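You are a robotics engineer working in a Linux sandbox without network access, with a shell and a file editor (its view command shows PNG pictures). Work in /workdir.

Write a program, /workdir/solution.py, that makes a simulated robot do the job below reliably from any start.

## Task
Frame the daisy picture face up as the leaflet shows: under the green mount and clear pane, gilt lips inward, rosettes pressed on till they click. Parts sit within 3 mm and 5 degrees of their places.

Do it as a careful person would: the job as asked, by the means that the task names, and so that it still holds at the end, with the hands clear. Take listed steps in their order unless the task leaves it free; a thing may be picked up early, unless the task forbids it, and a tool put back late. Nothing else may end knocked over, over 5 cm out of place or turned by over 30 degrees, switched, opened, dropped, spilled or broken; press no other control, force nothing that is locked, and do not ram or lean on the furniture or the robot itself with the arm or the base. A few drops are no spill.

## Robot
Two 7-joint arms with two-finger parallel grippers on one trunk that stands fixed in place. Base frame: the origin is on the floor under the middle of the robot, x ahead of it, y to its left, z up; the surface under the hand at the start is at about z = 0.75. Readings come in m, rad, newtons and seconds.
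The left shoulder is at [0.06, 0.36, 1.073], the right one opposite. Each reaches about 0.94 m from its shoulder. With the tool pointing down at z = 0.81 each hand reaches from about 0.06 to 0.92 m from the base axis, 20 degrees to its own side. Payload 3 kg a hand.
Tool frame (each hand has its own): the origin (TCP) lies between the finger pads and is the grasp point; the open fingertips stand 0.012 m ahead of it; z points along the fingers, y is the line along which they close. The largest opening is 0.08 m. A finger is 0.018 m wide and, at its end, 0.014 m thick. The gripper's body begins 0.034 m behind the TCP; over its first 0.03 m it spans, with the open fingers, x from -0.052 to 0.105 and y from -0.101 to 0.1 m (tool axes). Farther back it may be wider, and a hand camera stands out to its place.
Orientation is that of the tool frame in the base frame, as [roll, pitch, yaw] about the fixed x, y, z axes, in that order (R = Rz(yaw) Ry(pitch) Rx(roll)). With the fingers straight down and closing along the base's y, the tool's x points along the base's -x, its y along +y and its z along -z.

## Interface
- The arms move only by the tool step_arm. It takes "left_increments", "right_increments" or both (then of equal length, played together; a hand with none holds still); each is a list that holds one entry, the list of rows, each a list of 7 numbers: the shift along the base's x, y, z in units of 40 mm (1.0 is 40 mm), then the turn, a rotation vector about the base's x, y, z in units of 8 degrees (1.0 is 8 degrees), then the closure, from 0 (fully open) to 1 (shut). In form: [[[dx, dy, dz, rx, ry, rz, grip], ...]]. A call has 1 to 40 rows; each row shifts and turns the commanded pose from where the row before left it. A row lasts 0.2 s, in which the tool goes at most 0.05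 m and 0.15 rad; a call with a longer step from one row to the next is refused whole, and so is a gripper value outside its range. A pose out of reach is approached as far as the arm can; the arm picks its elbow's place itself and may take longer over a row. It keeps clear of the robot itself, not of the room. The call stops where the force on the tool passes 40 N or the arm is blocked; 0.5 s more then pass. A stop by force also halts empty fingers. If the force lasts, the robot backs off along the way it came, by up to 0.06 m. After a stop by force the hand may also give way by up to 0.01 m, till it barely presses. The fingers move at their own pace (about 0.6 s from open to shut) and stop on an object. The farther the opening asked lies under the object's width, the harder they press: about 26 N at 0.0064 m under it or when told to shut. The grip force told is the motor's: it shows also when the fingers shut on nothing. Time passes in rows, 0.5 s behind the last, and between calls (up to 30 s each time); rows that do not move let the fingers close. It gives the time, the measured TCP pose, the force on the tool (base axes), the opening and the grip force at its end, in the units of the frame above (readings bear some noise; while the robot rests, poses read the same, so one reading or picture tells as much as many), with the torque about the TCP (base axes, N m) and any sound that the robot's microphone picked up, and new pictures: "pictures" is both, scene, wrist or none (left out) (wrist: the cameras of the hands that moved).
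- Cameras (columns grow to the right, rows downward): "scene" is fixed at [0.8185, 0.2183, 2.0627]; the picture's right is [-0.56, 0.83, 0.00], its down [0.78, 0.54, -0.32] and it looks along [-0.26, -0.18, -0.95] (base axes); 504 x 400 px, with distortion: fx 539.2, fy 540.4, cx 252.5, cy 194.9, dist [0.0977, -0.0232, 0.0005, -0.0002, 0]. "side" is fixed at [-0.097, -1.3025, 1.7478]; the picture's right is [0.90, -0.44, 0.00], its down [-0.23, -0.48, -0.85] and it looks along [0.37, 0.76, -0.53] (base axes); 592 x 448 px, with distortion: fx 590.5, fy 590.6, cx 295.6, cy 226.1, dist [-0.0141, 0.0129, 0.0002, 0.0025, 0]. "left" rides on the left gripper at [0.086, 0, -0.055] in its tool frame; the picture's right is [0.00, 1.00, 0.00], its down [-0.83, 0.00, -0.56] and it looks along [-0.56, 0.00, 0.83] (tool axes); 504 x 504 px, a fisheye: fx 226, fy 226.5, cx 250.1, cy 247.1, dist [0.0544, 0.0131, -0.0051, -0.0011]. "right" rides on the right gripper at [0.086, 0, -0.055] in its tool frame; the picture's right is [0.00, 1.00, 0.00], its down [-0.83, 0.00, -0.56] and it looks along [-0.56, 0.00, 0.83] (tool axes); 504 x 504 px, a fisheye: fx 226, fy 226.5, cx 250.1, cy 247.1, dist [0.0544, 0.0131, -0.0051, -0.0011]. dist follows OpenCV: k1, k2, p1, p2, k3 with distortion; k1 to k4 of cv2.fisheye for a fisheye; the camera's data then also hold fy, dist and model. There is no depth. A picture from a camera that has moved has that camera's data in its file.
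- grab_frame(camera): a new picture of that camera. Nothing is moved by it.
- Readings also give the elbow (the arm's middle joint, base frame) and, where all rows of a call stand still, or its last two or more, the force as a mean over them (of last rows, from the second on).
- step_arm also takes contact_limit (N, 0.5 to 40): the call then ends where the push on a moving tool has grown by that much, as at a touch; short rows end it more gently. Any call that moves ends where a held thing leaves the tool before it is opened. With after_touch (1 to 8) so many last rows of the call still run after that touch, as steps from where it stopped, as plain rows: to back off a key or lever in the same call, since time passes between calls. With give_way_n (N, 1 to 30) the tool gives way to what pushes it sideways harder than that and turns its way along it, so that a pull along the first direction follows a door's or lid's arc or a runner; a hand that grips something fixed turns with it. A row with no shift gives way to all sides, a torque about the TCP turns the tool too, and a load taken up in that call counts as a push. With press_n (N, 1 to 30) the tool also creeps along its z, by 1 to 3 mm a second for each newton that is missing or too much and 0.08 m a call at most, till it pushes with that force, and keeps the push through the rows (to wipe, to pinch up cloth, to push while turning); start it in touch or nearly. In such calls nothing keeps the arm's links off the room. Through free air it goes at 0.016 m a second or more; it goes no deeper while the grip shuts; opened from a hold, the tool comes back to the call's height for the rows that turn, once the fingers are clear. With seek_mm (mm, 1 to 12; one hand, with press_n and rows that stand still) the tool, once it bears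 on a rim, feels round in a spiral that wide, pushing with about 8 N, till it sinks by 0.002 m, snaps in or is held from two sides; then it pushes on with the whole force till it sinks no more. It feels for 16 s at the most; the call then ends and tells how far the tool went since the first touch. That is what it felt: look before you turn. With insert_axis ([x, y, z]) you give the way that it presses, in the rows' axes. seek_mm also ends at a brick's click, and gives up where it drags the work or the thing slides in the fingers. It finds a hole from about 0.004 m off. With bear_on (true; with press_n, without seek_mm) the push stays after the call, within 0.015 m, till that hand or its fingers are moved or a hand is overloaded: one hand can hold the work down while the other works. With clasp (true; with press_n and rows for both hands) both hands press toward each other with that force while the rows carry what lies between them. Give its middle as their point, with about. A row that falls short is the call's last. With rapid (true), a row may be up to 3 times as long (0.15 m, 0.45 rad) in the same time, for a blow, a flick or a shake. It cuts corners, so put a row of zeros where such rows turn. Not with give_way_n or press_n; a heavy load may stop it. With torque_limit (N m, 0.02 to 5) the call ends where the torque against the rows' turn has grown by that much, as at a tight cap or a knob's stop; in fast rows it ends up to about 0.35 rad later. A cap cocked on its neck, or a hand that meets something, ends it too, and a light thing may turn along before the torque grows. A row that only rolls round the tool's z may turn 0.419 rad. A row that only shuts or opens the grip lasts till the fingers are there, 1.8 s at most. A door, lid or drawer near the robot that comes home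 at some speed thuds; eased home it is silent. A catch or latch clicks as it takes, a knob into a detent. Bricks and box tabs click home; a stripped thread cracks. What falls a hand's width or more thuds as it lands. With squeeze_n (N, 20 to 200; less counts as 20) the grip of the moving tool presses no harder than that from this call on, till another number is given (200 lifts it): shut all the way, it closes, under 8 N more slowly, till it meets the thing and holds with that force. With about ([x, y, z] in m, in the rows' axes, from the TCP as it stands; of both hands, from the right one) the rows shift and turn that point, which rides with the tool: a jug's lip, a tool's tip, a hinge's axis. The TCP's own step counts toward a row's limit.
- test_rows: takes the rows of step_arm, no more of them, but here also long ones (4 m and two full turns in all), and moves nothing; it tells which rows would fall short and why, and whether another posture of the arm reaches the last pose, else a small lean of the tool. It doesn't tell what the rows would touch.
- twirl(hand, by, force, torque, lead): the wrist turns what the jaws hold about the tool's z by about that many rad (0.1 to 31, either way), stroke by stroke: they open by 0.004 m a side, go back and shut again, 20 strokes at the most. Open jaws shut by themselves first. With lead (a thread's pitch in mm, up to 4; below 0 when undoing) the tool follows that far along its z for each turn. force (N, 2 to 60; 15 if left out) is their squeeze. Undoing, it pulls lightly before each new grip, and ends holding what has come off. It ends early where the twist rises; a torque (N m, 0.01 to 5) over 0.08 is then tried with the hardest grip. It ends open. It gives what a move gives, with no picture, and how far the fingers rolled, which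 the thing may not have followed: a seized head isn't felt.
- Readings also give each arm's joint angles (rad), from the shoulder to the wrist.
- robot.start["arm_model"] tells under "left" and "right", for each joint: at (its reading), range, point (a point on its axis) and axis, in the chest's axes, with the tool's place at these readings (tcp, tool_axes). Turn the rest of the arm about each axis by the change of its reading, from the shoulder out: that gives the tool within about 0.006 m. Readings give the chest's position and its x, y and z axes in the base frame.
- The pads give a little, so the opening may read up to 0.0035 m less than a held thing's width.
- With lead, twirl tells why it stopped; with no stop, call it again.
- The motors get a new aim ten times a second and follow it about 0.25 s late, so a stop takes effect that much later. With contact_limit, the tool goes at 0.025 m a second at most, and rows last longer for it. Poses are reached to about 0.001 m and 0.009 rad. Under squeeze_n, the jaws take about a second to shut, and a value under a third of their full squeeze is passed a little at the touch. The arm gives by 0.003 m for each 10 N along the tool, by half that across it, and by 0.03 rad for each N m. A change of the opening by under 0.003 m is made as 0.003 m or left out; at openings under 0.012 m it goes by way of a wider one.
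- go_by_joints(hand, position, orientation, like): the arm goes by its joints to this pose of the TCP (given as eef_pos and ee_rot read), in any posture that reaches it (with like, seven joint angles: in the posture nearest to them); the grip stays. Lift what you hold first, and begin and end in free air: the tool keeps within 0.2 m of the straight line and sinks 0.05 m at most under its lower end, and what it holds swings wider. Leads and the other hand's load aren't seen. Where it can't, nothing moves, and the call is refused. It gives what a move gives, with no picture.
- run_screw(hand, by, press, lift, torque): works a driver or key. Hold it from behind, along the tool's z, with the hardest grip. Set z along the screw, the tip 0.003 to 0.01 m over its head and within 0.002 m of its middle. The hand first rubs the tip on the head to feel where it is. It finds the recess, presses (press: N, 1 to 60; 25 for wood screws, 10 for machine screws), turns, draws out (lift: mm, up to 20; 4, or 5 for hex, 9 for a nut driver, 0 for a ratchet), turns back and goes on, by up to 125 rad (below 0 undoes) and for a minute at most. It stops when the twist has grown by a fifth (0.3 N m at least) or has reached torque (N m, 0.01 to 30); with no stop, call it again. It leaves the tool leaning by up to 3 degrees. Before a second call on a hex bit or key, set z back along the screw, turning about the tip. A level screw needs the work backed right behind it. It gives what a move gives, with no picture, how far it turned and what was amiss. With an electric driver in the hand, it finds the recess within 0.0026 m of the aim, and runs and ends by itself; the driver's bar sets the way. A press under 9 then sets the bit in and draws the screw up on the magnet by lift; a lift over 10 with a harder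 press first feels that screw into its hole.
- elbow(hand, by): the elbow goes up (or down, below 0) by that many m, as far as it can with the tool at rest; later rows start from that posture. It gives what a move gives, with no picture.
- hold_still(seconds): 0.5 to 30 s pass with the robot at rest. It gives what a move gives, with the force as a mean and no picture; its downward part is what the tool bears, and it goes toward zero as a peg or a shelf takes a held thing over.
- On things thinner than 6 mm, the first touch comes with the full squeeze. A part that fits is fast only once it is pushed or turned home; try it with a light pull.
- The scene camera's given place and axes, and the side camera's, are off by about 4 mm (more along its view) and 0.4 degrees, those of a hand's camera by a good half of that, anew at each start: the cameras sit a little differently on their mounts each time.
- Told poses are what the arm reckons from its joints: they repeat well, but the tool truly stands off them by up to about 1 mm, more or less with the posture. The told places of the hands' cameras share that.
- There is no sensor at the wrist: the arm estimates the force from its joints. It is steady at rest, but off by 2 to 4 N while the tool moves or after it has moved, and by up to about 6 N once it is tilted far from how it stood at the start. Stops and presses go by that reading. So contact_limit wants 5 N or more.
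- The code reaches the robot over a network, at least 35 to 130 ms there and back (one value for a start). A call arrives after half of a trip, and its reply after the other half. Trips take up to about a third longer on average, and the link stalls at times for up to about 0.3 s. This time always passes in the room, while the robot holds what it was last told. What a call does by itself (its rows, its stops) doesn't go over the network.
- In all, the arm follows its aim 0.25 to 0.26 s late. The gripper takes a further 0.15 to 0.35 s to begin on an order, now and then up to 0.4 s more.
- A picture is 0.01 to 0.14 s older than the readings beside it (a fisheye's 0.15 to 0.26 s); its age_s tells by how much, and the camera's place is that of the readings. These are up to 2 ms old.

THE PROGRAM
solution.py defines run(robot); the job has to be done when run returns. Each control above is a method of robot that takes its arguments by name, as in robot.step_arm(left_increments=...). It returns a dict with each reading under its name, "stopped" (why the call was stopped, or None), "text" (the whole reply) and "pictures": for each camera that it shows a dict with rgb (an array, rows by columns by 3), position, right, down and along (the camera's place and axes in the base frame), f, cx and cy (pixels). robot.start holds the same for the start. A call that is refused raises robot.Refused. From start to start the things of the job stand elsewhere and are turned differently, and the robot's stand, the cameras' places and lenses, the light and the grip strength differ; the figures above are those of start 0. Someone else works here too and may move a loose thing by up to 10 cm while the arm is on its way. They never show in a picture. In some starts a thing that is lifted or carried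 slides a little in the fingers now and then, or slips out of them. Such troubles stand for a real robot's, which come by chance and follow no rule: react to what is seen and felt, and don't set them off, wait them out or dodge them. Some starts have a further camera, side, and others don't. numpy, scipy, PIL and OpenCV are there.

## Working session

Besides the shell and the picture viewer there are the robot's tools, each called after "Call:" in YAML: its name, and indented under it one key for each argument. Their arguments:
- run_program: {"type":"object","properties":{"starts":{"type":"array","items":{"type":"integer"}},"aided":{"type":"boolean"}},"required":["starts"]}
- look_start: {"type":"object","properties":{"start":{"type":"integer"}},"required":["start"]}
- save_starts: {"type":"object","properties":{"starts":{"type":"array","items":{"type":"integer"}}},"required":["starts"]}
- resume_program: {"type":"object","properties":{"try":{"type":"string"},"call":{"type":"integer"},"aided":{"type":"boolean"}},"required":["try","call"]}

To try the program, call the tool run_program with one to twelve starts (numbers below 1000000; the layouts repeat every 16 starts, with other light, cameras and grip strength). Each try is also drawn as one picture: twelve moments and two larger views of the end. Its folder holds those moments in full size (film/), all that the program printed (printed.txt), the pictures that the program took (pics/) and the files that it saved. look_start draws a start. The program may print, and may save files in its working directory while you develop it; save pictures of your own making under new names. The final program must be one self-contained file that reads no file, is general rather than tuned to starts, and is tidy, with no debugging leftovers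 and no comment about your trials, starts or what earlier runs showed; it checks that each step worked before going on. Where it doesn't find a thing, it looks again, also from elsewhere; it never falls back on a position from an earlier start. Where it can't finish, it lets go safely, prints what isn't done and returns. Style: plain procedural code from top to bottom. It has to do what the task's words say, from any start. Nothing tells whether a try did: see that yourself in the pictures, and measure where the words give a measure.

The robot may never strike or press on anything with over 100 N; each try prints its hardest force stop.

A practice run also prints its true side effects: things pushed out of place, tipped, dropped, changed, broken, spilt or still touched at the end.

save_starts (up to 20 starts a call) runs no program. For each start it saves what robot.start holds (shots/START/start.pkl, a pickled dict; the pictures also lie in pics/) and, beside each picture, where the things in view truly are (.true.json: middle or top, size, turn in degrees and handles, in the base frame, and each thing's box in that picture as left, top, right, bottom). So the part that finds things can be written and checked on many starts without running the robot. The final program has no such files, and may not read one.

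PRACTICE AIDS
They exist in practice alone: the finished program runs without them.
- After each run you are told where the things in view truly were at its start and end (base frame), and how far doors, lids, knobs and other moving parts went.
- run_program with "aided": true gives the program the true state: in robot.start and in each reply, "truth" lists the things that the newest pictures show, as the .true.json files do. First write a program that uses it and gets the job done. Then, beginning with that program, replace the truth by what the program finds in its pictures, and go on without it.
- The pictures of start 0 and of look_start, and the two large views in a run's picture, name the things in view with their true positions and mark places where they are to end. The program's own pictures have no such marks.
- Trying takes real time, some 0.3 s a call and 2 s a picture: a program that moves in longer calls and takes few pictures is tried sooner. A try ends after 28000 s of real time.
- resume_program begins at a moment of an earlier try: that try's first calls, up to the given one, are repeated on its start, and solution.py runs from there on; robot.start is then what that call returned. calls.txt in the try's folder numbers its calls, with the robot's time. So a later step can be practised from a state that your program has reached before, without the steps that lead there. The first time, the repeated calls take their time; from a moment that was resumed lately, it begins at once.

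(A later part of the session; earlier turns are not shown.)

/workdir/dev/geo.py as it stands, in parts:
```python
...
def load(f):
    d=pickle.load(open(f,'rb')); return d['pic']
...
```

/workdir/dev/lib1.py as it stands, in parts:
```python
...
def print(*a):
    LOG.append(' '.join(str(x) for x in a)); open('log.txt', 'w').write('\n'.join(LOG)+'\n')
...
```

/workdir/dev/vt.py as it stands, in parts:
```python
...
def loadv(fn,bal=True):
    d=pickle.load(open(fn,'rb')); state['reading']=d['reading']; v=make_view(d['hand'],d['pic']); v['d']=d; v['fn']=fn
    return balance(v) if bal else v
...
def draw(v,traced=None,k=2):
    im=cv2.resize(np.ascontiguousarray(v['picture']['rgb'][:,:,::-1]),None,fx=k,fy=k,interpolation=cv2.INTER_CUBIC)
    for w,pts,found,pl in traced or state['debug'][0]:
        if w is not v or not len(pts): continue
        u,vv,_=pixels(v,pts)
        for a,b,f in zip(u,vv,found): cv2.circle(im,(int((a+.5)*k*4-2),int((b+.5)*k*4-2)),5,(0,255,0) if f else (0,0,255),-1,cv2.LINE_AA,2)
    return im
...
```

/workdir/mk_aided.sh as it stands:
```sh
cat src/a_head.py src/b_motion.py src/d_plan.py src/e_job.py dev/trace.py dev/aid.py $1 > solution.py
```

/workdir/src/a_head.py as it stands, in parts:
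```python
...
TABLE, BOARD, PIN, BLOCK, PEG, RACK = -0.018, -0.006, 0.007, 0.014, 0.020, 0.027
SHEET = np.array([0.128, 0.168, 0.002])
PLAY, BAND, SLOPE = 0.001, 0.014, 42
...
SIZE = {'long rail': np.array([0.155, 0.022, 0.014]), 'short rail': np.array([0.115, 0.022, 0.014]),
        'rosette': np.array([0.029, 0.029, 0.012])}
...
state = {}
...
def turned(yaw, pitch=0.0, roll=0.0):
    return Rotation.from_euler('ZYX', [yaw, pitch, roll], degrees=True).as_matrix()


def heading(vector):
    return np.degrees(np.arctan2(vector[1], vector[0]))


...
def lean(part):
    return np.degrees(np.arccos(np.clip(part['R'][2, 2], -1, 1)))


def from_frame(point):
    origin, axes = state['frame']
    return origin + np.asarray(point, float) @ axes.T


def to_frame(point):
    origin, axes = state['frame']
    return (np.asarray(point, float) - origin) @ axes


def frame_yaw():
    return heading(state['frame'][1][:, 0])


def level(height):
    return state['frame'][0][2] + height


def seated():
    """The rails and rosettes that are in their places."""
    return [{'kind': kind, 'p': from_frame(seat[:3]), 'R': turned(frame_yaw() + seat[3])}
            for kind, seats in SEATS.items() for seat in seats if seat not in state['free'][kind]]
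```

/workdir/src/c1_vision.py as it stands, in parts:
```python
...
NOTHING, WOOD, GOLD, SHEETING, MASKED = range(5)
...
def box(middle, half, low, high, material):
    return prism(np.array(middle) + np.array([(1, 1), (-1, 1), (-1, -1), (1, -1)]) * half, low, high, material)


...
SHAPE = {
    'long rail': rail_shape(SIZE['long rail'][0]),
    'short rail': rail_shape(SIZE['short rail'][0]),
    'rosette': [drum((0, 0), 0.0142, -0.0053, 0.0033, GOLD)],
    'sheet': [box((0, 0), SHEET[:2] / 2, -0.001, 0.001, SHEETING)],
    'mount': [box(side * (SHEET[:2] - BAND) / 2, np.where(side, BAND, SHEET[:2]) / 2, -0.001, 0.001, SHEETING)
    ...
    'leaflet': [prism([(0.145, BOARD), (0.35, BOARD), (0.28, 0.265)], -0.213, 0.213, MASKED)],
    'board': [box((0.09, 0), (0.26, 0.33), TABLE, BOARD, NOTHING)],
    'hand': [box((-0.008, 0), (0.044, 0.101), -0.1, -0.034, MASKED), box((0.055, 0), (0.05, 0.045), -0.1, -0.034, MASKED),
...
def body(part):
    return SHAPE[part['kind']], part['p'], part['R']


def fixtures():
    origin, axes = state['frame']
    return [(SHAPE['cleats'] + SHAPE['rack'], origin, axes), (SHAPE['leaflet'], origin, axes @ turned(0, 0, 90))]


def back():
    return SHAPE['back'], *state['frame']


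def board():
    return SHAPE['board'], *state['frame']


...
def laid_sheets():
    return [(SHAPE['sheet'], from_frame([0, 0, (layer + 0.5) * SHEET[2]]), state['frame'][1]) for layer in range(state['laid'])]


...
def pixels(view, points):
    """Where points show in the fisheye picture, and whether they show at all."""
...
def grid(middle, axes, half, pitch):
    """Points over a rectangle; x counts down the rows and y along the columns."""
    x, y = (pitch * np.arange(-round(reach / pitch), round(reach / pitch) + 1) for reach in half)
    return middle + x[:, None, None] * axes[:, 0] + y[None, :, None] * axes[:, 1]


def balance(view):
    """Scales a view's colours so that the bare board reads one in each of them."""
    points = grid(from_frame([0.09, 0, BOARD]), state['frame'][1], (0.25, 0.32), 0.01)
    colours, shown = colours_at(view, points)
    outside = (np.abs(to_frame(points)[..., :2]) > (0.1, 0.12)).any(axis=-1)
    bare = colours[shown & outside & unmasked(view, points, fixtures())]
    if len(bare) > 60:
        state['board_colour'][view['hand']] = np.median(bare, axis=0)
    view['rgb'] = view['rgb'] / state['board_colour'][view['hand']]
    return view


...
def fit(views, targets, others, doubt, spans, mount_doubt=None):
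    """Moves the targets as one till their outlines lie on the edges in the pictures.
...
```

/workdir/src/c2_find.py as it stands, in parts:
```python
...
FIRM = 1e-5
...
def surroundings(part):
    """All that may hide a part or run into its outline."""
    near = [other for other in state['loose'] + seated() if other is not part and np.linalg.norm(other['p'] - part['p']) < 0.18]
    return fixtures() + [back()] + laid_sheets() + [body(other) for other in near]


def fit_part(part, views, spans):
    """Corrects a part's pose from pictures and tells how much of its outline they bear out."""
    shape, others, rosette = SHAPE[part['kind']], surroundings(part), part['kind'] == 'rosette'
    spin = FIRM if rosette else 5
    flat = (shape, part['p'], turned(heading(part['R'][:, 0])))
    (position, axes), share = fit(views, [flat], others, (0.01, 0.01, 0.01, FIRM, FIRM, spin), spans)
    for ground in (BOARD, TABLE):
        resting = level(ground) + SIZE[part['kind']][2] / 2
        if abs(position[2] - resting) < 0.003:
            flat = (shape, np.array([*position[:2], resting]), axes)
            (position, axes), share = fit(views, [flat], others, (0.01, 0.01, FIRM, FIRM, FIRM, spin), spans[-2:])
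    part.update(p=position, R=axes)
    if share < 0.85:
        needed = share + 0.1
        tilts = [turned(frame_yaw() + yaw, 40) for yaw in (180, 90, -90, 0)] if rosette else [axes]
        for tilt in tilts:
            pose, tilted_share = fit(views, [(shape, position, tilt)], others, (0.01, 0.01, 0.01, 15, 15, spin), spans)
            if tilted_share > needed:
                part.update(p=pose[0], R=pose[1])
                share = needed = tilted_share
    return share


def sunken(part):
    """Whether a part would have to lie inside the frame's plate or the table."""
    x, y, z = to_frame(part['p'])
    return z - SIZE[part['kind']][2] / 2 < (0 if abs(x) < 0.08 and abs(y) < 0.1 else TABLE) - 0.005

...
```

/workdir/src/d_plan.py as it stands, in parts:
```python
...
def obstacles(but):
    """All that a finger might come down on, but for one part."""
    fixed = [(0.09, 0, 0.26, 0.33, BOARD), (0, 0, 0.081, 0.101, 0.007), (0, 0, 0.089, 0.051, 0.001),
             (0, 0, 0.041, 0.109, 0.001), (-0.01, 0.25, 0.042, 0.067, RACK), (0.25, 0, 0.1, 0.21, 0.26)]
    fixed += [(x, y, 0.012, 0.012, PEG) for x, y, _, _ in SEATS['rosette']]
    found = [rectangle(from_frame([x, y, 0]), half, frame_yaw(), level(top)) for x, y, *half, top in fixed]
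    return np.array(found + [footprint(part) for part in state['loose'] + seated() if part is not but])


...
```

View /tmp/a.png

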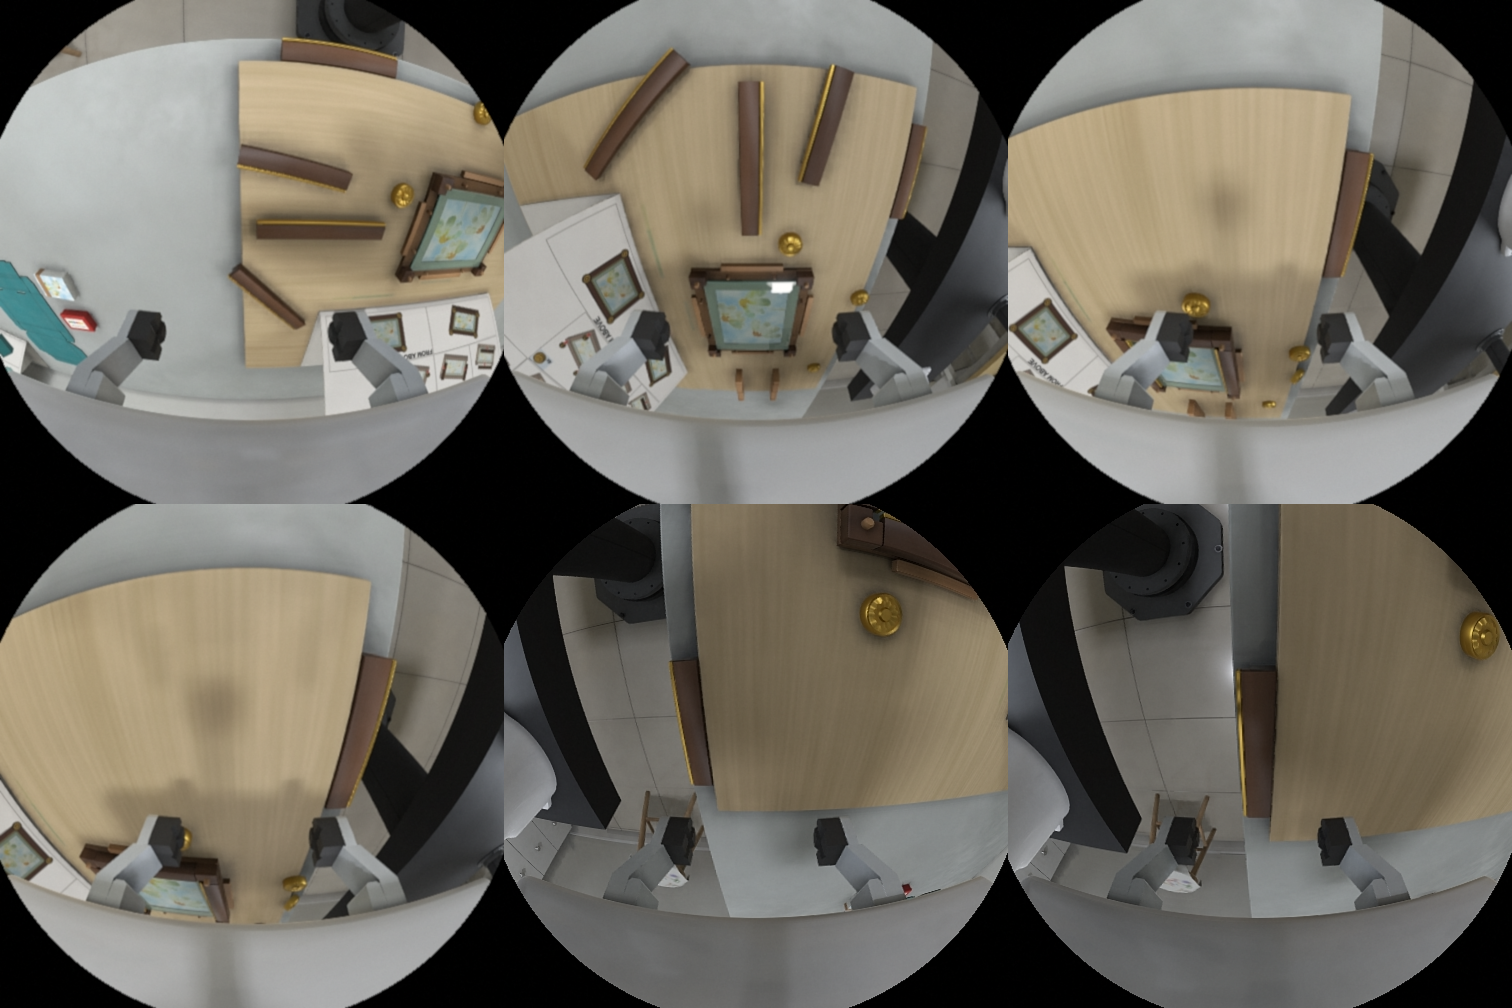

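```bash
cd /workdir && cp -r src old/src_024 && python3 - <<'E'
import re
def sub(fn,a,b):
    s=open(fn).read(); assert s.count(a)==1,(fn,a,s.count(a)); open(fn,'w').write(s.replace(a,b))
sub('src/c2_find.py','''    return fixtures() + [back()] + laid_sheets() + [body(other) for other in near]
''','''    return fixtures() + [back()] + ([] if over_board(part['p']) else [board()]) + laid_sheets() + [body(other) for other in near]
''')
sub('src/a_head.py','''def seated():''','''def over_board(point, margin=0.0):
    return (np.abs(to_frame(point)[:2] - BOARD_MIDDLE) < BOARD_HALF - margin).all()


def seated():''')
sub('src/a_head.py','''SHEET = np.array''','''BOARD_MIDDLE, BOARD_HALF = np.array([0.09, 0.0]), np.array([0.26, 0.33])
SHEET = np.array''')
sub('src/c1_vision.py',"box((0.09, 0), (0.26, 0.33), TABLE, BOARD, NOTHING)","box(BOARD_MIDDLE, BOARD_HALF, TABLE, BOARD, NOTHING)")
sub('src/c1_vision.py',"grid(from_frame([0.09, 0, BOARD]), state['frame'][1], (0.25, 0.32), 0.01)","grid(from_frame([*BOARD_MIDDLE, BOARD]), state['frame'][1], BOARD_HALF - 0.01, 0.01)")
sub('src/d_plan.py',"(0.09, 0, 0.26, 0.33, BOARD)","(*BOARD_MIDDLE, *BOARD_HALF, BOARD)")
E
cat > dev/t18.py <<'E'
# refits the close views of parts that lie off the board, with and without the board as a screen
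exec(open('dev/vt.py').read())
import copy
real=over_board
for run in sorted(sum((glob.glob('runs/%s*'%a) for a in sys.argv[1:]),[])):
    fs=sorted(glob.glob(run+'/*_look_at_part.pkl'))
    for a,b in list(zip(fs[::2],fs[1::2]))[:14]:
        d=pickle.load(open(b,'rb')); out=[]
        for mode in (0,1):
            state.update(copy.deepcopy(d['state'])); vs=[loadv(a),loadv(b)]
            tcp=np.array(d['reading'][d['hand']+'_eef_pos']); part=min(state['loose'],key=lambda p:np.linalg.norm((p['p']-tcp)[:2]))
            if real(part['p']): break
            over_board=real if mode else (lambda p:True)
            sh=fit_part(part,vs,(10,5,2.5,2)); out.append('%s yaw %.0f lean %.0f sh %.2f'%(np.round(to_frame(part['p'])*1e3,1),heading(part['R'][:,0]),lean(part),sh))
        if out: print(run[5:],b[-20:-17],d['hand'],part['kind'],' -> '.join(out))
E
python3 dev/t18.py 021 016
```

```text
016_start100 041 right rosette [-110.5  361.2  -12. ] yaw 0 lean 0 sh 1.00 -> [-110.5  361.2  -12. ] yaw 0 lean 0 sh 1.00
016_start100 044 left rosette [-176.5  -42.    -4.1] yaw -180 lean 45 sh 0.93 -> [-176.6  -42.1   -4.3] yaw -180 lean 45 sh 0.94
016_start101 050 left rosette [ 23.9 359.2 -12. ] yaw -0 lean 0 sh 1.00 -> [ 23.9 359.2 -12. ] yaw -0 lean 0 sh 1.00
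016_start101 053 left rosette [-176.6 -119.3   -4.6] yaw -180 lean 41 sh 0.99 -> [-176.5 -119.3   -4.4] yaw -180 lean 41 sh 0.99
016_start102 045 left rosette [131.5 346.  -12. ] yaw 0 lean 0 sh 0.80 -> [131.5 346.  -12. ] yaw -0 lean 0 sh 0.97
016_start103 049 left rosette [-179.5   58.    -3.8] yaw 99 lean 28 sh 0.97 -> [-179.5   58.    -3.8] yaw 180 lean 29 sh 0.96
016_start104 023 right long rail [  76.7 -330.2    1. ] yaw -111 lean 0 sh 0.96 -> [  76.7 -330.2    1. ] yaw -111 lean 0 sh 0.96
016_start104 044 left rosette [-176.7  -95.7   -3.4] yaw 100 lean 34 sh 0.93 -> [-176.7  -95.8   -3.9] yaw 180 lean 36 sh 0.88
021_start108 032 right short rail [-180.2 -234.3   -5. ] yaw 90 lean 34 sh 0.90 -> [-181.  -233.5  -11. ] yaw 89 lean 0 sh 0.96
021_start108 034 left short rail [-181.4 -232.9   -7. ] yaw 90 lean 0 sh 0.79 -> [-181.5 -234.   -11. ] yaw 90 lean 0 sh 0.80
021_start108 043 right short rail [-178.9 -236.1   -5.1] yaw 90 lean 34 sh 0.89 -> [-179.6 -235.5  -11. ] yaw 90 lean 0 sh 0.95
021_start108 045 left short rail [-180.9 -235.7  -11. ] yaw 90 lean 0 sh 0.70 -> [-180.3 -235.7  -11. ] yaw 90 lean 0 sh 0.83
021_start108 054 left short rail [-180.6 -235.5  -10.8] yaw 89 lean 7 sh 0.86 -> [-180.  -235.5  -11. ] yaw 90 lean 0 sh 0.82
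021_start108 063 left short rail [-180.7 -235.6  -11. ] yaw 90 lean 0 sh 0.71 -> [-180.1 -235.7  -11. ] yaw 90 lean 0 sh 0.79
021_start108 072 right short rail [-179.5 -234.9   -5.3] yaw 90 lean 35 sh 0.84 -> [-180.  -235.4  -11. ] yaw 89 lean 0 sh 0.90
021_start108 074 left short rail [-181.  -235.5  -11. ] yaw 90 lean 0 sh 0.75 -> [-180.3 -235.8  -11. ] yaw 90 lean 0 sh 0.91
021_start108 083 right short rail [-179.5 -235.4   -5.7] yaw 90 lean 35 sh 0.84 -> [-178.9 -236.   -11. ] yaw 89 lean 0 sh 0.84
021_start108 085 left short rail [-180.5 -234.2   -8.9] yaw 90 lean 2 sh 0.89 -> [-180.2 -235.6  -11. ] yaw 90 lean 0 sh 0.90
021_start108 094 right short rail [-178.2 -237.1   -4. ] yaw 90 lean 34 sh 0.84 -> [-178.7 -234.9  -11. ] yaw 89 lean 0 sh 0.86
021_start110 047 left rosette [-180.3   -4.3   -3.7] yaw 4 lean 13 sh 1.00 -> [-180.3   -4.3   -3.7] yaw 4 lean 13 sh 1.00
021_start110 056 right rosette [-187.7   -0.8  -12. ] yaw -179 lean 0 sh 0.90 -> [-187.7   -0.8  -12. ] yaw -179 lean 0 sh 0.90
021_start111 046 left rosette [-175.9   38.    -4.1] yaw 180 lean 0 sh 0.89 -> [-175.9   38.    -4.1] yaw 180 lean 0 sh 0.89
021_start112 050 left rosette [-176.1  -34.6   -3. ] yaw 100 lean 33 sh 0.93 -> [-176.1  -34.6   -3. ] yaw -180 lean 33 sh 0.89
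021_start112 055 left rosette [-177.2  126.7   -4.5] yaw 101 lean 32 sh 0.98 -> [-177.1  126.6   -4.5] yaw -179 lean 33 sh 0.97
021_start113 062 left rosette [-174.8   49.9   -3.8] yaw -0 lean 41 sh 1.00 -> [-175.    49.9   -4.1] yaw -180 lean 42 sh 0.99
021_start115 044 left rosette [-179.4 -182.9   -3.9] yaw -180 lean 43 sh 1.00 -> [-179.4 -182.9   -3.9] yaw -180 lean 43 sh 1.00
021_start116 050 right rosette [-111.   360.6  -12. ] yaw 0 lean 0 sh 1.00 -> [-111.   360.6  -12. ] yaw 0 lean 0 sh 1.00
021_start116 053 left rosette [-176.2  -41.9   -4. ] yaw -180 lean 45 sh 0.91 -> [-175.3  -41.9   -4.7] yaw -180 lean 38 sh 0.63
021_start117 043 left rosette [ 23.7 359.  -12. ] yaw 0 lean 0 sh 1.00 -> [ 23.7 359.  -12. ] yaw 0 lean 0 sh 1.00
021_start117 046 left rosette [-176.1 -120.2   -4. ] yaw 180 lean 42 sh 0.99 -> [-176.2 -120.3   -4.1] yaw 180 lean 42 sh 0.97
021_start118 113 left rosette [128.  345.4 -12. ] yaw 91 lean 0 sh 0.77 -> [128.  345.4 -12. ] yaw 91 lean 0 sh 0.99
021_start122 044 left rosette [  0.3 367.5 -12. ] yaw -0 lean 0 sh 1.00 -> [  0.3 367.5 -12. ] yaw -0 lean 0 sh 1.00
```

```bash
cd /workdir && cat > /tmp/ed.py <<'E'
def sub(fn,a,b):
    fn='/workdir/src/'+fn; s=open(fn).read(); assert s.count(a)==1,(fn,a,s.count(a)); open(fn,'w').write(s.replace(a,b))
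def redef(fn,name,text):
    import re
    fn='/workdir/src/'+fn; s=open(fn).read()
    m=re.search(r'^def %s\(.*?(?=\n\n\n\S|\n*\Z)'%name,s,re.S|re.M); assert m,(fn,name)
    open(fn,'w').write(s[:m.start()]+text.strip('\n')+s[m.end():])
E
python3 - <<'E'
exec(open('/tmp/ed.py').read())
redef('a_head.py','over_board','''
def past_rim(point):
    """The way from the board's outline out to a point, in the frame's axes; none for a point over the board."""
    offset = to_frame(point)[:2] - BOARD_MIDDLE
    return offset - np.clip(offset, -BOARD_HALF, BOARD_HALF)
''')
sub('c2_find.py',"([] if over_board(part['p']) else [board()])","([board()] if past_rim(part['p']).any() else [])")
redef('c2_find.py','fit_part','''
def fit_part(part, views, spans):
    """Corrects a part's pose from pictures and tells how much of its outline they bear out."""
    shape, rosette = SHAPE[part['kind']], part['kind'] == 'rosette'
    spin = FIRM if rosette else 5

    def fitted(position, axes, height_doubt, tilt_doubts, spans=spans):
        pose, share = fit(views, [(shape, position, axes)], surroundings(part), (0.01, 0.01, height_doubt, *tilt_doubts, spin), spans)
        return share, *pose

    share, position, axes = fitted(part['p'], turned(heading(part['R'][:, 0])), 0.01, (FIRM, FIRM))
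    part.update(p=position, R=axes)
    if rosette and 0.003 < np.linalg.norm(past_rim(position)) < 0.0125:
        on_rim = np.array([*position[:2], level(BOARD + 0.002)]), turned(frame_yaw() + heading(past_rim(position)), 42)
        share, part['p'], part['R'] = fitted(*on_rim, 0.003, (FIRM, 2))
        return share
    for ground in (BOARD, TABLE):
        lying = level(ground) + SIZE[part['kind']][2] / 2
        if abs(position[2] - lying) < 0.003:
            share, part['p'], part['R'] = fitted(np.array([*position[:2], lying]), axes, FIRM, (FIRM, FIRM), spans[-2:])
    if share < 0.85:
        tilts = [turned(frame_yaw() + yaw, 40) for yaw in (180, 90, -90, 0)] if rosette else [part['R']]
        tilted = max((fitted(part['p'], tilt, 0.01, (15, 15)) for tilt in tilts), key=lambda found: found[0])
        if tilted[0] > share + 0.1:
            share, part['p'], part['R'] = tilted
    return share
''')
E
cat > dev/t18.py <<'E'
# refits the close views of parts near or off the board's rim and compares with the layout's truth
exec(open('dev/vt.py').read())
import copy
ALL=pickle.load(open('dev/layouts.pkl','rb'))
for run in sorted(sum((glob.glob('runs/%s*'%a) for a in sys.argv[1:]),[])):
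    T=ALL[int(run.split('start')[1])%16]; B=np.array([t for t in T if t['name']=='frame back'][0]['centre']); B[2]=0.768
    fs=sorted(glob.glob(run+'/*_look_at_part.pkl'))
    for a,b in list(zip(fs[::2],fs[1::2]))[:14]:
        d=pickle.load(open(b,'rb')); state.update(copy.deepcopy(d['state'])); vs=[loadv(a),loadv(b)]
        tcp=np.array(d['reading'][d['hand']+'_eef_pos']); part=min(state['loose'],key=lambda p:np.linalg.norm((p['p']-tcp)[:2]))
        if to_frame(part['p'])[0]>-0.16 or part['kind']!='rosette': continue
        sh=fit_part(part,vs,(10,5,2.5,2)); t=min(T,key=lambda t:np.linalg.norm(t['centre']-B-to_frame(part['p'])))
        print(run[5:],b[-20:-17],d['hand'],part['kind'],'%s yaw %.0f lean %.0f sh %.2f'%(np.round(to_frame(part['p'])*1e3,1),heading(part['R'][:,2]),lean(part),sh),'true',np.round((t['centre']-B)*1e3),t['tilt'])
E
python3 dev/t18.py 021 016; cat runs/021_start110/log.txt | sed -n '/rosette.*lean 13/,$p' | head -40 | cut -c1-220
```

```text
016_start100 038 right rosette [-161.4 -239.5   -0. ] yaw 151 lean 0 sh 0.97 true [-158. -241.    0.] 0
016_start100 044 left rosette [-176.6  -42.1   -4.3] yaw -180 lean 45 sh 0.94 true [-177.  -43.   -4.] 48
016_start101 053 left rosette [-176.5 -119.3   -4.4] yaw 179 lean 41 sh 0.99 true [-176. -120.   -3.] 46
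016_start102 042 left rosette [-169.   -45.4   -0. ] yaw -128 lean 0 sh 1.00 true [-169.  -41.    0.] 0
016_start103 049 left rosette [-179.9   58.1   -5. ] yaw 180 lean 34 sh 0.82 true [-177.   60.   -4.] 42
016_start104 038 left rosette [-165.7  -30.6    0. ] yaw 158 lean 0 sh 1.00 true [-166.  -31.    0.] 0
016_start104 044 left rosette [-176.8  -95.9   -4.5] yaw 180 lean 39 sh 0.88 true [-177.  -95.   -4.] 40
016_start105 038 left rosette [-164.2   20.2   -0. ] yaw -119 lean 0 sh 1.00 true [-164.   21.    0.] 0
016_start105 044 left rosette [-166.4  185.2   -0. ] yaw 5 lean 0 sh 0.97 true [-168.  185.    0.] 0
016_start107 055 left rosette [-168.6   -1.4    0. ] yaw 171 lean 0 sh 1.00 true [-169.   -2.    0.] 0
021_start109 079 left rosette [-168.2 -237.8   -0. ] yaw -171 lean 0 sh 1.00 true [-166. -240.    0.] 0
021_start110 047 left rosette [-180.6   -4.5   -4.2] yaw -180 lean 42 sh 0.97 true [-179.   -8.   -5.] 37
021_start110 056 right rosette [-187.7   -0.8  -12. ] yaw -142 lean 0 sh 0.90 true [-179.   -8.   -5.] 37
021_start111 040 left rosette [-165.2  -56.3   -0. ] yaw -19 lean 0 sh 1.00 true [-165.  -57.    0.] 0
021_start111 046 left rosette [-176.7   38.    -4.4] yaw -180 lean 42 sh 0.99 true [-177.   38.   -4.] 42
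021_start112 050 left rosette [-176.3  -34.7   -4.2] yaw 180 lean 37 sh 0.88 true [-178.  -35.   -4.] 40
021_start112 055 left rosette [-177.5  126.9   -5.7] yaw -179 lean 36 sh 0.88 true [-179.  125.   -5.] 38
021_start113 047 left rosette [-161.7  143.9   -0. ] yaw 126 lean 0 sh 0.57 true [-160.  146.    0.] 0
021_start113 062 left rosette [-175.    49.9   -4.1] yaw -179 lean 42 sh 0.99 true [-176.   49.   -3.] 46
021_start114 053 left rosette [-161.9  -22.9    0. ] yaw 1 lean 0 sh 1.00 true [-161.  -22.    0.] 0
021_start115 044 left rosette [-179.  -183.    -4.5] yaw -180 lean 42 sh 0.98 true [-178. -184.   -5.] 41
021_start116 053 left rosette [-175.3  -41.9   -4.7] yaw 178 lean 38 sh 0.63 true [-177.  -43.   -4.] 48
021_start117 046 left rosette [-176.2 -120.3   -4.1] yaw 180 lean 42 sh 0.97 true [-176. -120.   -3.] 46
021_start118 110 left rosette [-169.6  -42.2   -0. ] yaw -43 lean 0 sh 1.00 true [-169.  -41.    0.] 0
 748.2 close left rosette [-180.3, -4.3, -3.7] yaw 4 lean 13 sh 1.00
 748.2 PLAN lay_down left rosette None [0.0, 0.0, 11.2] 144 0
 758.5    free pick_up [0.4, -0.3, 0.4] [-0.2, -1.1, 0.1]
 761.9    free pick_up [-0.7, 0.3, -0.5] [1.9, -2.4, 0.6]
 763.0    TEXT set_opening ['stopped in row 1 (left hand): the force on the tool passed its limit at 40 N (the readings are from after the ']
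 763.0 RAISE lay_down Setback('the left hand was stopped: stopped in row 1 (left hand): the force on the tool passed its limit at 40 N (the readings are from after the stop); the commanded pose is now the measured one')
 781.5   follow [0.6, 0.1, -0.0] 0.51 615
 784.5   follow [0.3, 0.1, -0.0] 0.58 654
 809.7 survey 
         rosette [-186.6, -1.2, -9.9] yaw -179 lean 11 sh 0.95
 821.8 close right rosette [-187.7, -0.8, -12.0] yaw -179 lean 0 sh 0.90
 821.8 PLAN put_on right rosette (0.07, -0.09, 0.021, 0) [0.0, 0.0, 8.5] 0 -45
 826.4    free pick_up [0.5, -0.4, -0.1] [-2.0, 0.2, 0.5]
 829.7    free pick_up [-0.8, -0.0, 0.7] [0.2, -0.7, 0.7]
 837.7   follow [-0.1, -0.3, -0.3] 0.09 263
 837.7   held [-0.0, -0.7, 7.7] vs plan [-0.0, -0.7, -1.5] [-0.  0.  0.]
 843.0    touch press_rosette [0.4, -0.1, 9.0] [0.6, 1.1, 0.9]
 847.9    TEXT press_rosette ['the right tool went since the first touch: [-0.0032, 0.0017, -0.0057]', 'heard: snap', 'stopped in row 5 (right hand): it sank and bears again, or is held from two sides; the commanded pose
 859.5   felt 0.3
 866.3 END []
```

```bash
cd /workdir && cat > dev/t19.py <<'E'
exec(open('dev/vt.py').read())
import copy
ims=[]
for run,n in (('021_start113',47),('021_start116',53),('016_start103',49)):
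    a,b=[glob.glob('runs/%s/%03d_*.pkl'%(run,k))[0] for k in (n-1,n)]
    d=pickle.load(open(b,'rb')); state.update(copy.deepcopy(d['state'])); vs=[loadv(a),loadv(b)]
    tcp=np.array(d['reading'][d['hand']+'_eef_pos']); part=min(state['loose'],key=lambda p:np.linalg.norm((p['p']-tcp)[:2]))
    sh=fit_part(part,vs,(10,5,2.5,2)); fit(vs,[body(part)],surroundings(part),[FIRM]*6,(2,))
    row=[]
    for v in vs:
        im=draw(v,k=4); u,w,_=pixels(v,part['p']); u,w=int(u*4),int(w*4)
        row.append(cv2.copyMakeBorder(im,200,200,200,200,0)[w:w+400,u:u+400])
    ims.append(np.vstack(row))
cv2.imwrite('/tmp/a.png',np.hstack(ims))
E
python3 dev/t19.py
```

```text
(no output)
```

View /tmp/a.png

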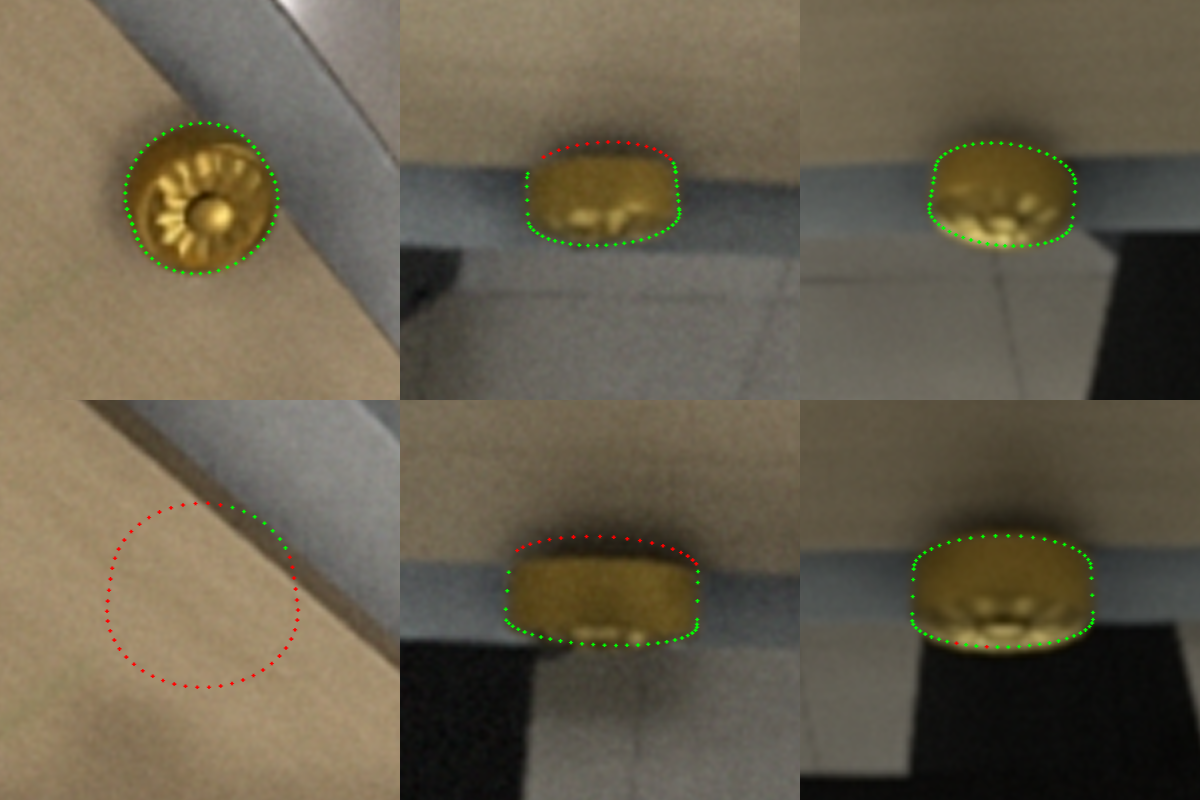

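```bash
cd /workdir && ls runs/021_start113 | sed -n '38,66p' | tr '\n' ' '; cat runs/021_start113/printed.txt; sed -n '/rosette.*-161/,$p' runs/021_start113/log.txt | tail -52 | cut -c1-160; python3 - <<'E'
import pickle,glob,cv2,numpy as np
ims=[]
for n in (46,47,48,49,50,51):
    d=pickle.load(open(glob.glob('runs/021_start113/%03d_*.pkl'%n)[0],'rb')); ims.append(d['pic']['rgb'][:,:,::-1])
cv2.imwrite('/tmp/a.png',np.vstack([np.hstack(ims[:3]),np.hstack(ims[3:])]))
E
```

```text
037_survey.pkl 038_survey.pkl 039_survey.pkl 040_look_at_part.pkl 041_look_at_part.pkl 042_look_at_held.pkl 043_look_at_part.pkl 044_look_at_part.pkl 045_look_at_held.pkl 046_look_at_part.pkl 047_look_at_part.pkl 048_check_frame.pkl 049_check_frame.pkl 050_survey.pkl 051_survey.pkl 052_survey.pkl 053_survey.pkl 054_survey.pkl 055_look_at_part.pkl 056_look_at_part.pkl 057_look_at_held.pkl 058_look_at_part.pkl 059_look_at_part.pkl 060_look_at_held.pkl 061_look_at_part.pkl 062_look_at_part.pkl 063_look_at_part.pkl 064_look_at_part.pkl 065_look_at_held.pkl Setback: the right hand was stopped: stopped in row 1 (right hand): the force on the tool passed its limit at 40 N (the readings are from after the stop); the commanded pose is now the measured one
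Setback: the fingers did not shut on the rosette
The picture is framed.
 590.3 PLAN put_on right rosette (-0.07, -0.09, 0.021, 0) [0.0, 0.0, 8.5] 135 0
 594.9    free pick_up [0.2, 0.3, -0.9] [0.1, 0.8, 2.3]
 598.4    free pick_up [-1.0, -0.0, 0.2] [0.7, 1.5, 2.5]
 604.0   follow [0.2, 1.1, -0.2] -0.54 389
 604.0   held [0.0, -1.1, 9.3] vs plan [0.0, -1.1, 0.4] [-0. -0.  0.]
 610.5    touch press_rosette [0.7, -0.1, 2.4] [-2.2, 1.3, 3.8]
 613.1    TEXT press_rosette ['the right tool went since the first touch: [-0.0002, -0.0002, -0.003]', 'heard: snap', 'stopped in row 5 (right hand): it sank an
 624.1   felt -0.8
 640.6 close left rosette [-161.7, 143.9, -0.0] yaw 0 lean 0 sh 0.57
 640.6 PLAN put_on left rosette (-0.07, 0.09, 0.021, 0) [0.0, 0.0, 8.5] 45 0
 645.6    free pick_up [0.4, 0.3, 0.4] [-0.9, 3.1, 0.5]
 648.8    free pick_up [-0.1, -0.1, 1.1] [-0.8, 1.6, 1.8]
 651.1 RAISE put_on Setback('the fingers did not shut on the rosette')
 660.2   follow [0.1, -0.4, -0.0] -0.03 652
 663.6   follow [-0.3, 0.4, 0.0] -0.04 575
 689.2 survey 
         rosette [-176.3, 47.2, -3.9] yaw 101 lean 41 sh 0.99 
         rosette [-157.8, -28.5, 0.0] yaw -0 lean 0 sh 0.99 
         rosette [-112.4, 100.2, -0.0] yaw 0 lean 0 sh 0.95
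 710.1 close left rosette [-112.2, 100.8, -0.0] yaw 0 lean 0 sh 1.00
 710.1 PLAN put_on left rosette (-0.07, 0.09, 0.021, 0) [0.0, 0.0, 8.5] 135 0
 714.7    free pick_up [-0.2, 0.8, -0.9] [-0.6, 3.9, 1.4]
 718.0    free pick_up [1.3, 0.9, 0.4] [0.8, 0.7, -0.5]
 723.2   follow [0.1, 0.0, -0.3] 0.07 227
 723.2   held [0.1, -0.3, 8.6] vs plan [0.1, -0.3, -0.4] [-0. -0. -0.]
 729.8    touch press_rosette [0.6, -0.1, 2.9] [-0.2, 3.2, 2.2]
 732.9    TEXT press_rosette ['the left tool went since the first touch: [-0.0002, -0.0003, -0.0017]', 'heard: snap', 'stopped in row 5 (left hand): it sank and
 744.1   felt -0.2
 758.6 close left rosette [-158.7, -27.6, 0.0] yaw -0 lean 0 sh 1.00
 758.6 PLAN put_on left rosette (0.07, -0.09, 0.021, 0) [0.0, 0.0, 8.5] 30 15
 763.1    free pick_up [0.6, -0.3, 0.2] [-1.1, 0.9, 1.8]
 766.4    free pick_up [0.1, 0.8, -0.8] [1.2, 1.4, 1.1]
 773.2   follow [-1.3, -0.3, 0.3] 0.35 350
 773.2   held [0.2, -0.1, 8.1] vs plan [0.2, -0.1, 0.4] [ 0. -0.  0.]
 780.0    touch press_rosette [-0.2, 0.1, 3.9] [0.0, 1.6, -0.6]
 784.6    TEXT press_rosette ['the left tool went since the first touch: [0.0001, 0.0008, -0.0009]', 'heard: snap', 'stopped in row 5 (left hand): it sank and b
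 796.5   felt -0.6
 810.1 close left rosette [-174.8, 49.9, -3.8] yaw -0 lean 41 sh 1.00
 810.1 PLAN lay_down left rosette None [0.0, 0.0, 11.3] -179 0
 814.8    free pick_up [-0.3, 0.2, -0.3] [1.6, 1.5, 0.4]
 818.3    free pick_up [0.1, -0.2, 0.3] [-0.7, 2.7, 0.7]
 826.8    touch set_down [0.6, -0.9, 2.0] [-0.2, 0.7, 0.5]
 841.1 close left rosette [-125.3, 49.1, -0.0] yaw -0 lean 0 sh 1.00
 841.1 PLAN put_on left rosette (0.07, 0.09, 0.021, 0) [0.0, 0.0, 8.5] 30 15
 845.7    free pick_up [0.2, -0.0, -0.2] [0.0, 2.8, 0.6]
 849.0    free pick_up [0.4, 0.1, 0.4] [-0.4, 0.4, 2.1]
 855.7   follow [1.0, -0.1, -0.6] 0.26 237
 855.7   held [0.1, 0.2, 9.6] vs plan [0.1, 0.2, 0.6] [-0. -0. -0.]
 861.5    touch press_rosette [0.1, -0.4, 5.2] [-0.7, 2.0, 1.5]
 864.4    TEXT press_rosette ['the left tool went since the first touch: [-0.0002, 0.0002, -0.0025]', 'heard: snap', 'stopped in row 5 (left hand): it sank and 
 876.0   felt -0.0
 882.4 END []
```

View /tmp/a.png

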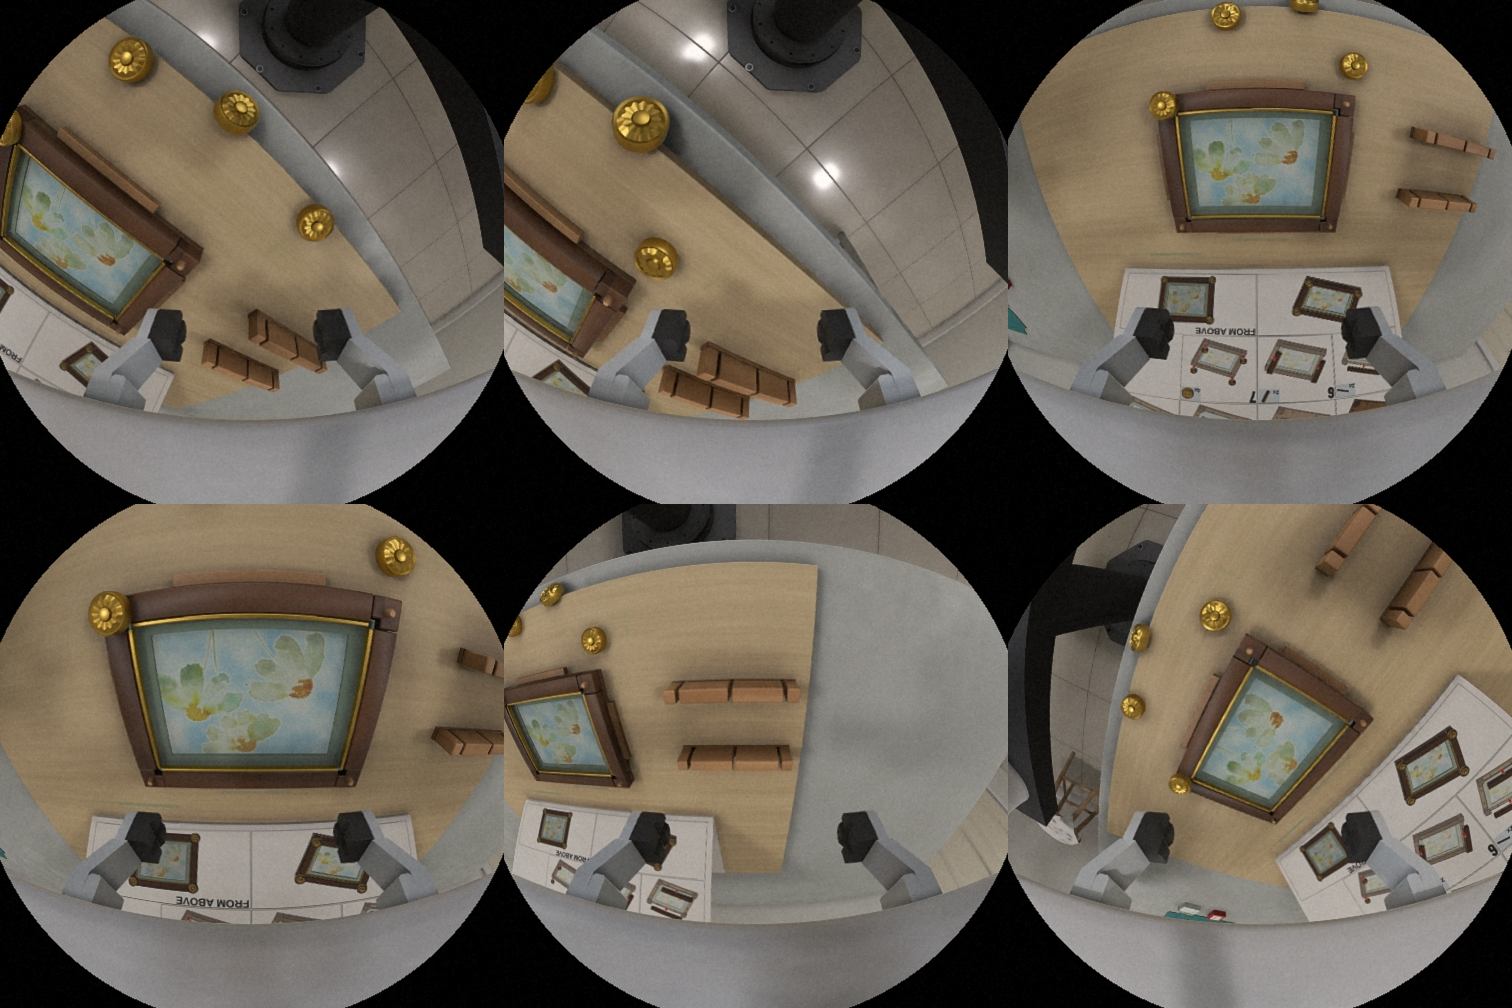

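```bash
cd /workdir && grep -n -B8 -A14 "RAISE" runs/021_start113/log.txt | head -50 | cut -c1-200
```

```text
59- 444.3    free lower_rail [-0.4, -0.3, -0.1] [-1.4, 2.4, 0.9]
60- 449.1    free lower_rail [0.4, 0.4, -0.4] [0.5, 2.6, 1.0]
61- 459.9   felt 0.4
62- 478.8 close right short rail [-142.4, -213.2, 1.0] yaw -55 lean 0 sh 0.87
63- 478.8 PLAN put_on right short rail (0, 0.089, 0.007, 180) [0.0, 0.0, 7.5] 125 -125
64- 483.0    free pick_up [-0.2, -0.1, 0.1] [-1.5, -0.3, 1.3]
65- 486.4    free pick_up [0.2, -0.1, -0.2] [-2.0, 0.5, 3.3]
66- 487.4    TEXT set_opening ['stopped in row 1 (right hand): the force on the tool passed its limit at 40 N (the readings are from after the']
67: 487.4 RAISE put_on Setback('the right hand was stopped: stopped in row 1 (right hand): the force on the tool passed its limit at 40 N (the readings are from after the stop); the commanded pose is 
68- 488.3    TEXT withdraw ['stopped in row 2 (right hand): the force on the tool passed its limit at 40 N (the readings are from after the']
69- 488.3    touch withdraw [0.0, 0.0, 13.2] [-1.5, -0.1, 4.1]
70- 500.9   follow [1.1, -0.0, -0.0] -0.02 495
71- 503.8   follow [-0.0, 0.2, 0.0] 0.03 496
72- 529.5 survey 
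73-         short rail [-142.6, -213.1, 1.0] yaw -55 lean 0 sh 0.92 
74-         rosette [-149.8, -94.9, -0.0] yaw -0 lean 0 sh 1.00 
75-         rosette [-176.4, 48.9, -3.7] yaw 101 lean 41 sh 0.99 
76-         rosette [-158.0, -27.0, 0.0] yaw -0 lean 0 sh 0.98 
77-         rosette [-161.1, 145.6, -0.0] yaw 0 lean 0 sh 0.98
78- 540.6 close right short rail [-143.1, -212.6, 1.0] yaw -55 lean 0 sh 0.88
79- 540.6 PLAN put_on right short rail (0, 0.089, 0.007, 180) [0.0, 0.0, 7.5] 125 -125
80- 545.1    free pick_up [0.5, -1.0, -0.1] [-2.3, 0.3, 2.6]
81- 548.5    free pick_up [-1.1, -0.7, -0.3] [-1.6, 0.1, 1.8]
--
92- 604.0   held [0.0, -1.1, 9.3] vs plan [0.0, -1.1, 0.4] [-0. -0.  0.]
93- 610.5    touch press_rosette [0.7, -0.1, 2.4] [-2.2, 1.3, 3.8]
94- 613.1    TEXT press_rosette ['the right tool went since the first touch: [-0.0002, -0.0002, -0.003]', 'heard: snap', 'stopped in row 5 (right hand): it sank and bears again, or is held from two si
95- 624.1   felt -0.8
96- 640.6 close left rosette [-161.7, 143.9, -0.0] yaw 0 lean 0 sh 0.57
97- 640.6 PLAN put_on left rosette (-0.07, 0.09, 0.021, 0) [0.0, 0.0, 8.5] 45 0
98- 645.6    free pick_up [0.4, 0.3, 0.4] [-0.9, 3.1, 0.5]
99- 648.8    free pick_up [-0.1, -0.1, 1.1] [-0.8, 1.6, 1.8]
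100: 651.1 RAISE put_on Setback('the fingers did not shut on the rosette')
101- 660.2   follow [0.1, -0.4, -0.0] -0.03 652
102- 663.6   follow [-0.3, 0.4, 0.0] -0.04 575
103- 689.2 survey 
104-         rosette [-176.3, 47.2, -3.9] yaw 101 lean 41 sh 0.99 
105-         rosette [-157.8, -28.5, 0.0] yaw -0 lean 0 sh 0.99 
106-         rosette [-112.4, 100.2, -0.0] yaw 0 lean 0 sh 0.95
107- 710.1 close left rosette [-112.2, 100.8, -0.0] yaw 0 lean 0 sh 1.00
108- 710.1 PLAN put_on left rosette (-0.07, 0.09, 0.021, 0) [0.0, 0.0, 8.5] 135 0
109- 714.7    free pick_up [-0.2, 0.8, -0.9] [-0.6, 3.9, 1.4]
110- 718.0    free pick_up [1.3, 0.9, 0.4] [0.8, 0.7, -0.5]
111- 723.2   follow [0.1, 0.0, -0.3] 0.07 227
112- 723.2   held [0.1, -0.3, 8.6] vs plan [0.1, -0.3, -0.4] [-0. -0. -0.]
113- 729.8    touch press_rosette [0.6, -0.1, 2.9] [-0.2, 3.2, 2.2]
114- 732.9    TEXT press_rosette ['the left tool went since the first touch: [-0.0002, -0.0003, -0.0017]', 'heard: snap', 'stopped in row 5 (left hand): it sank and bears again, or is held from two si
```

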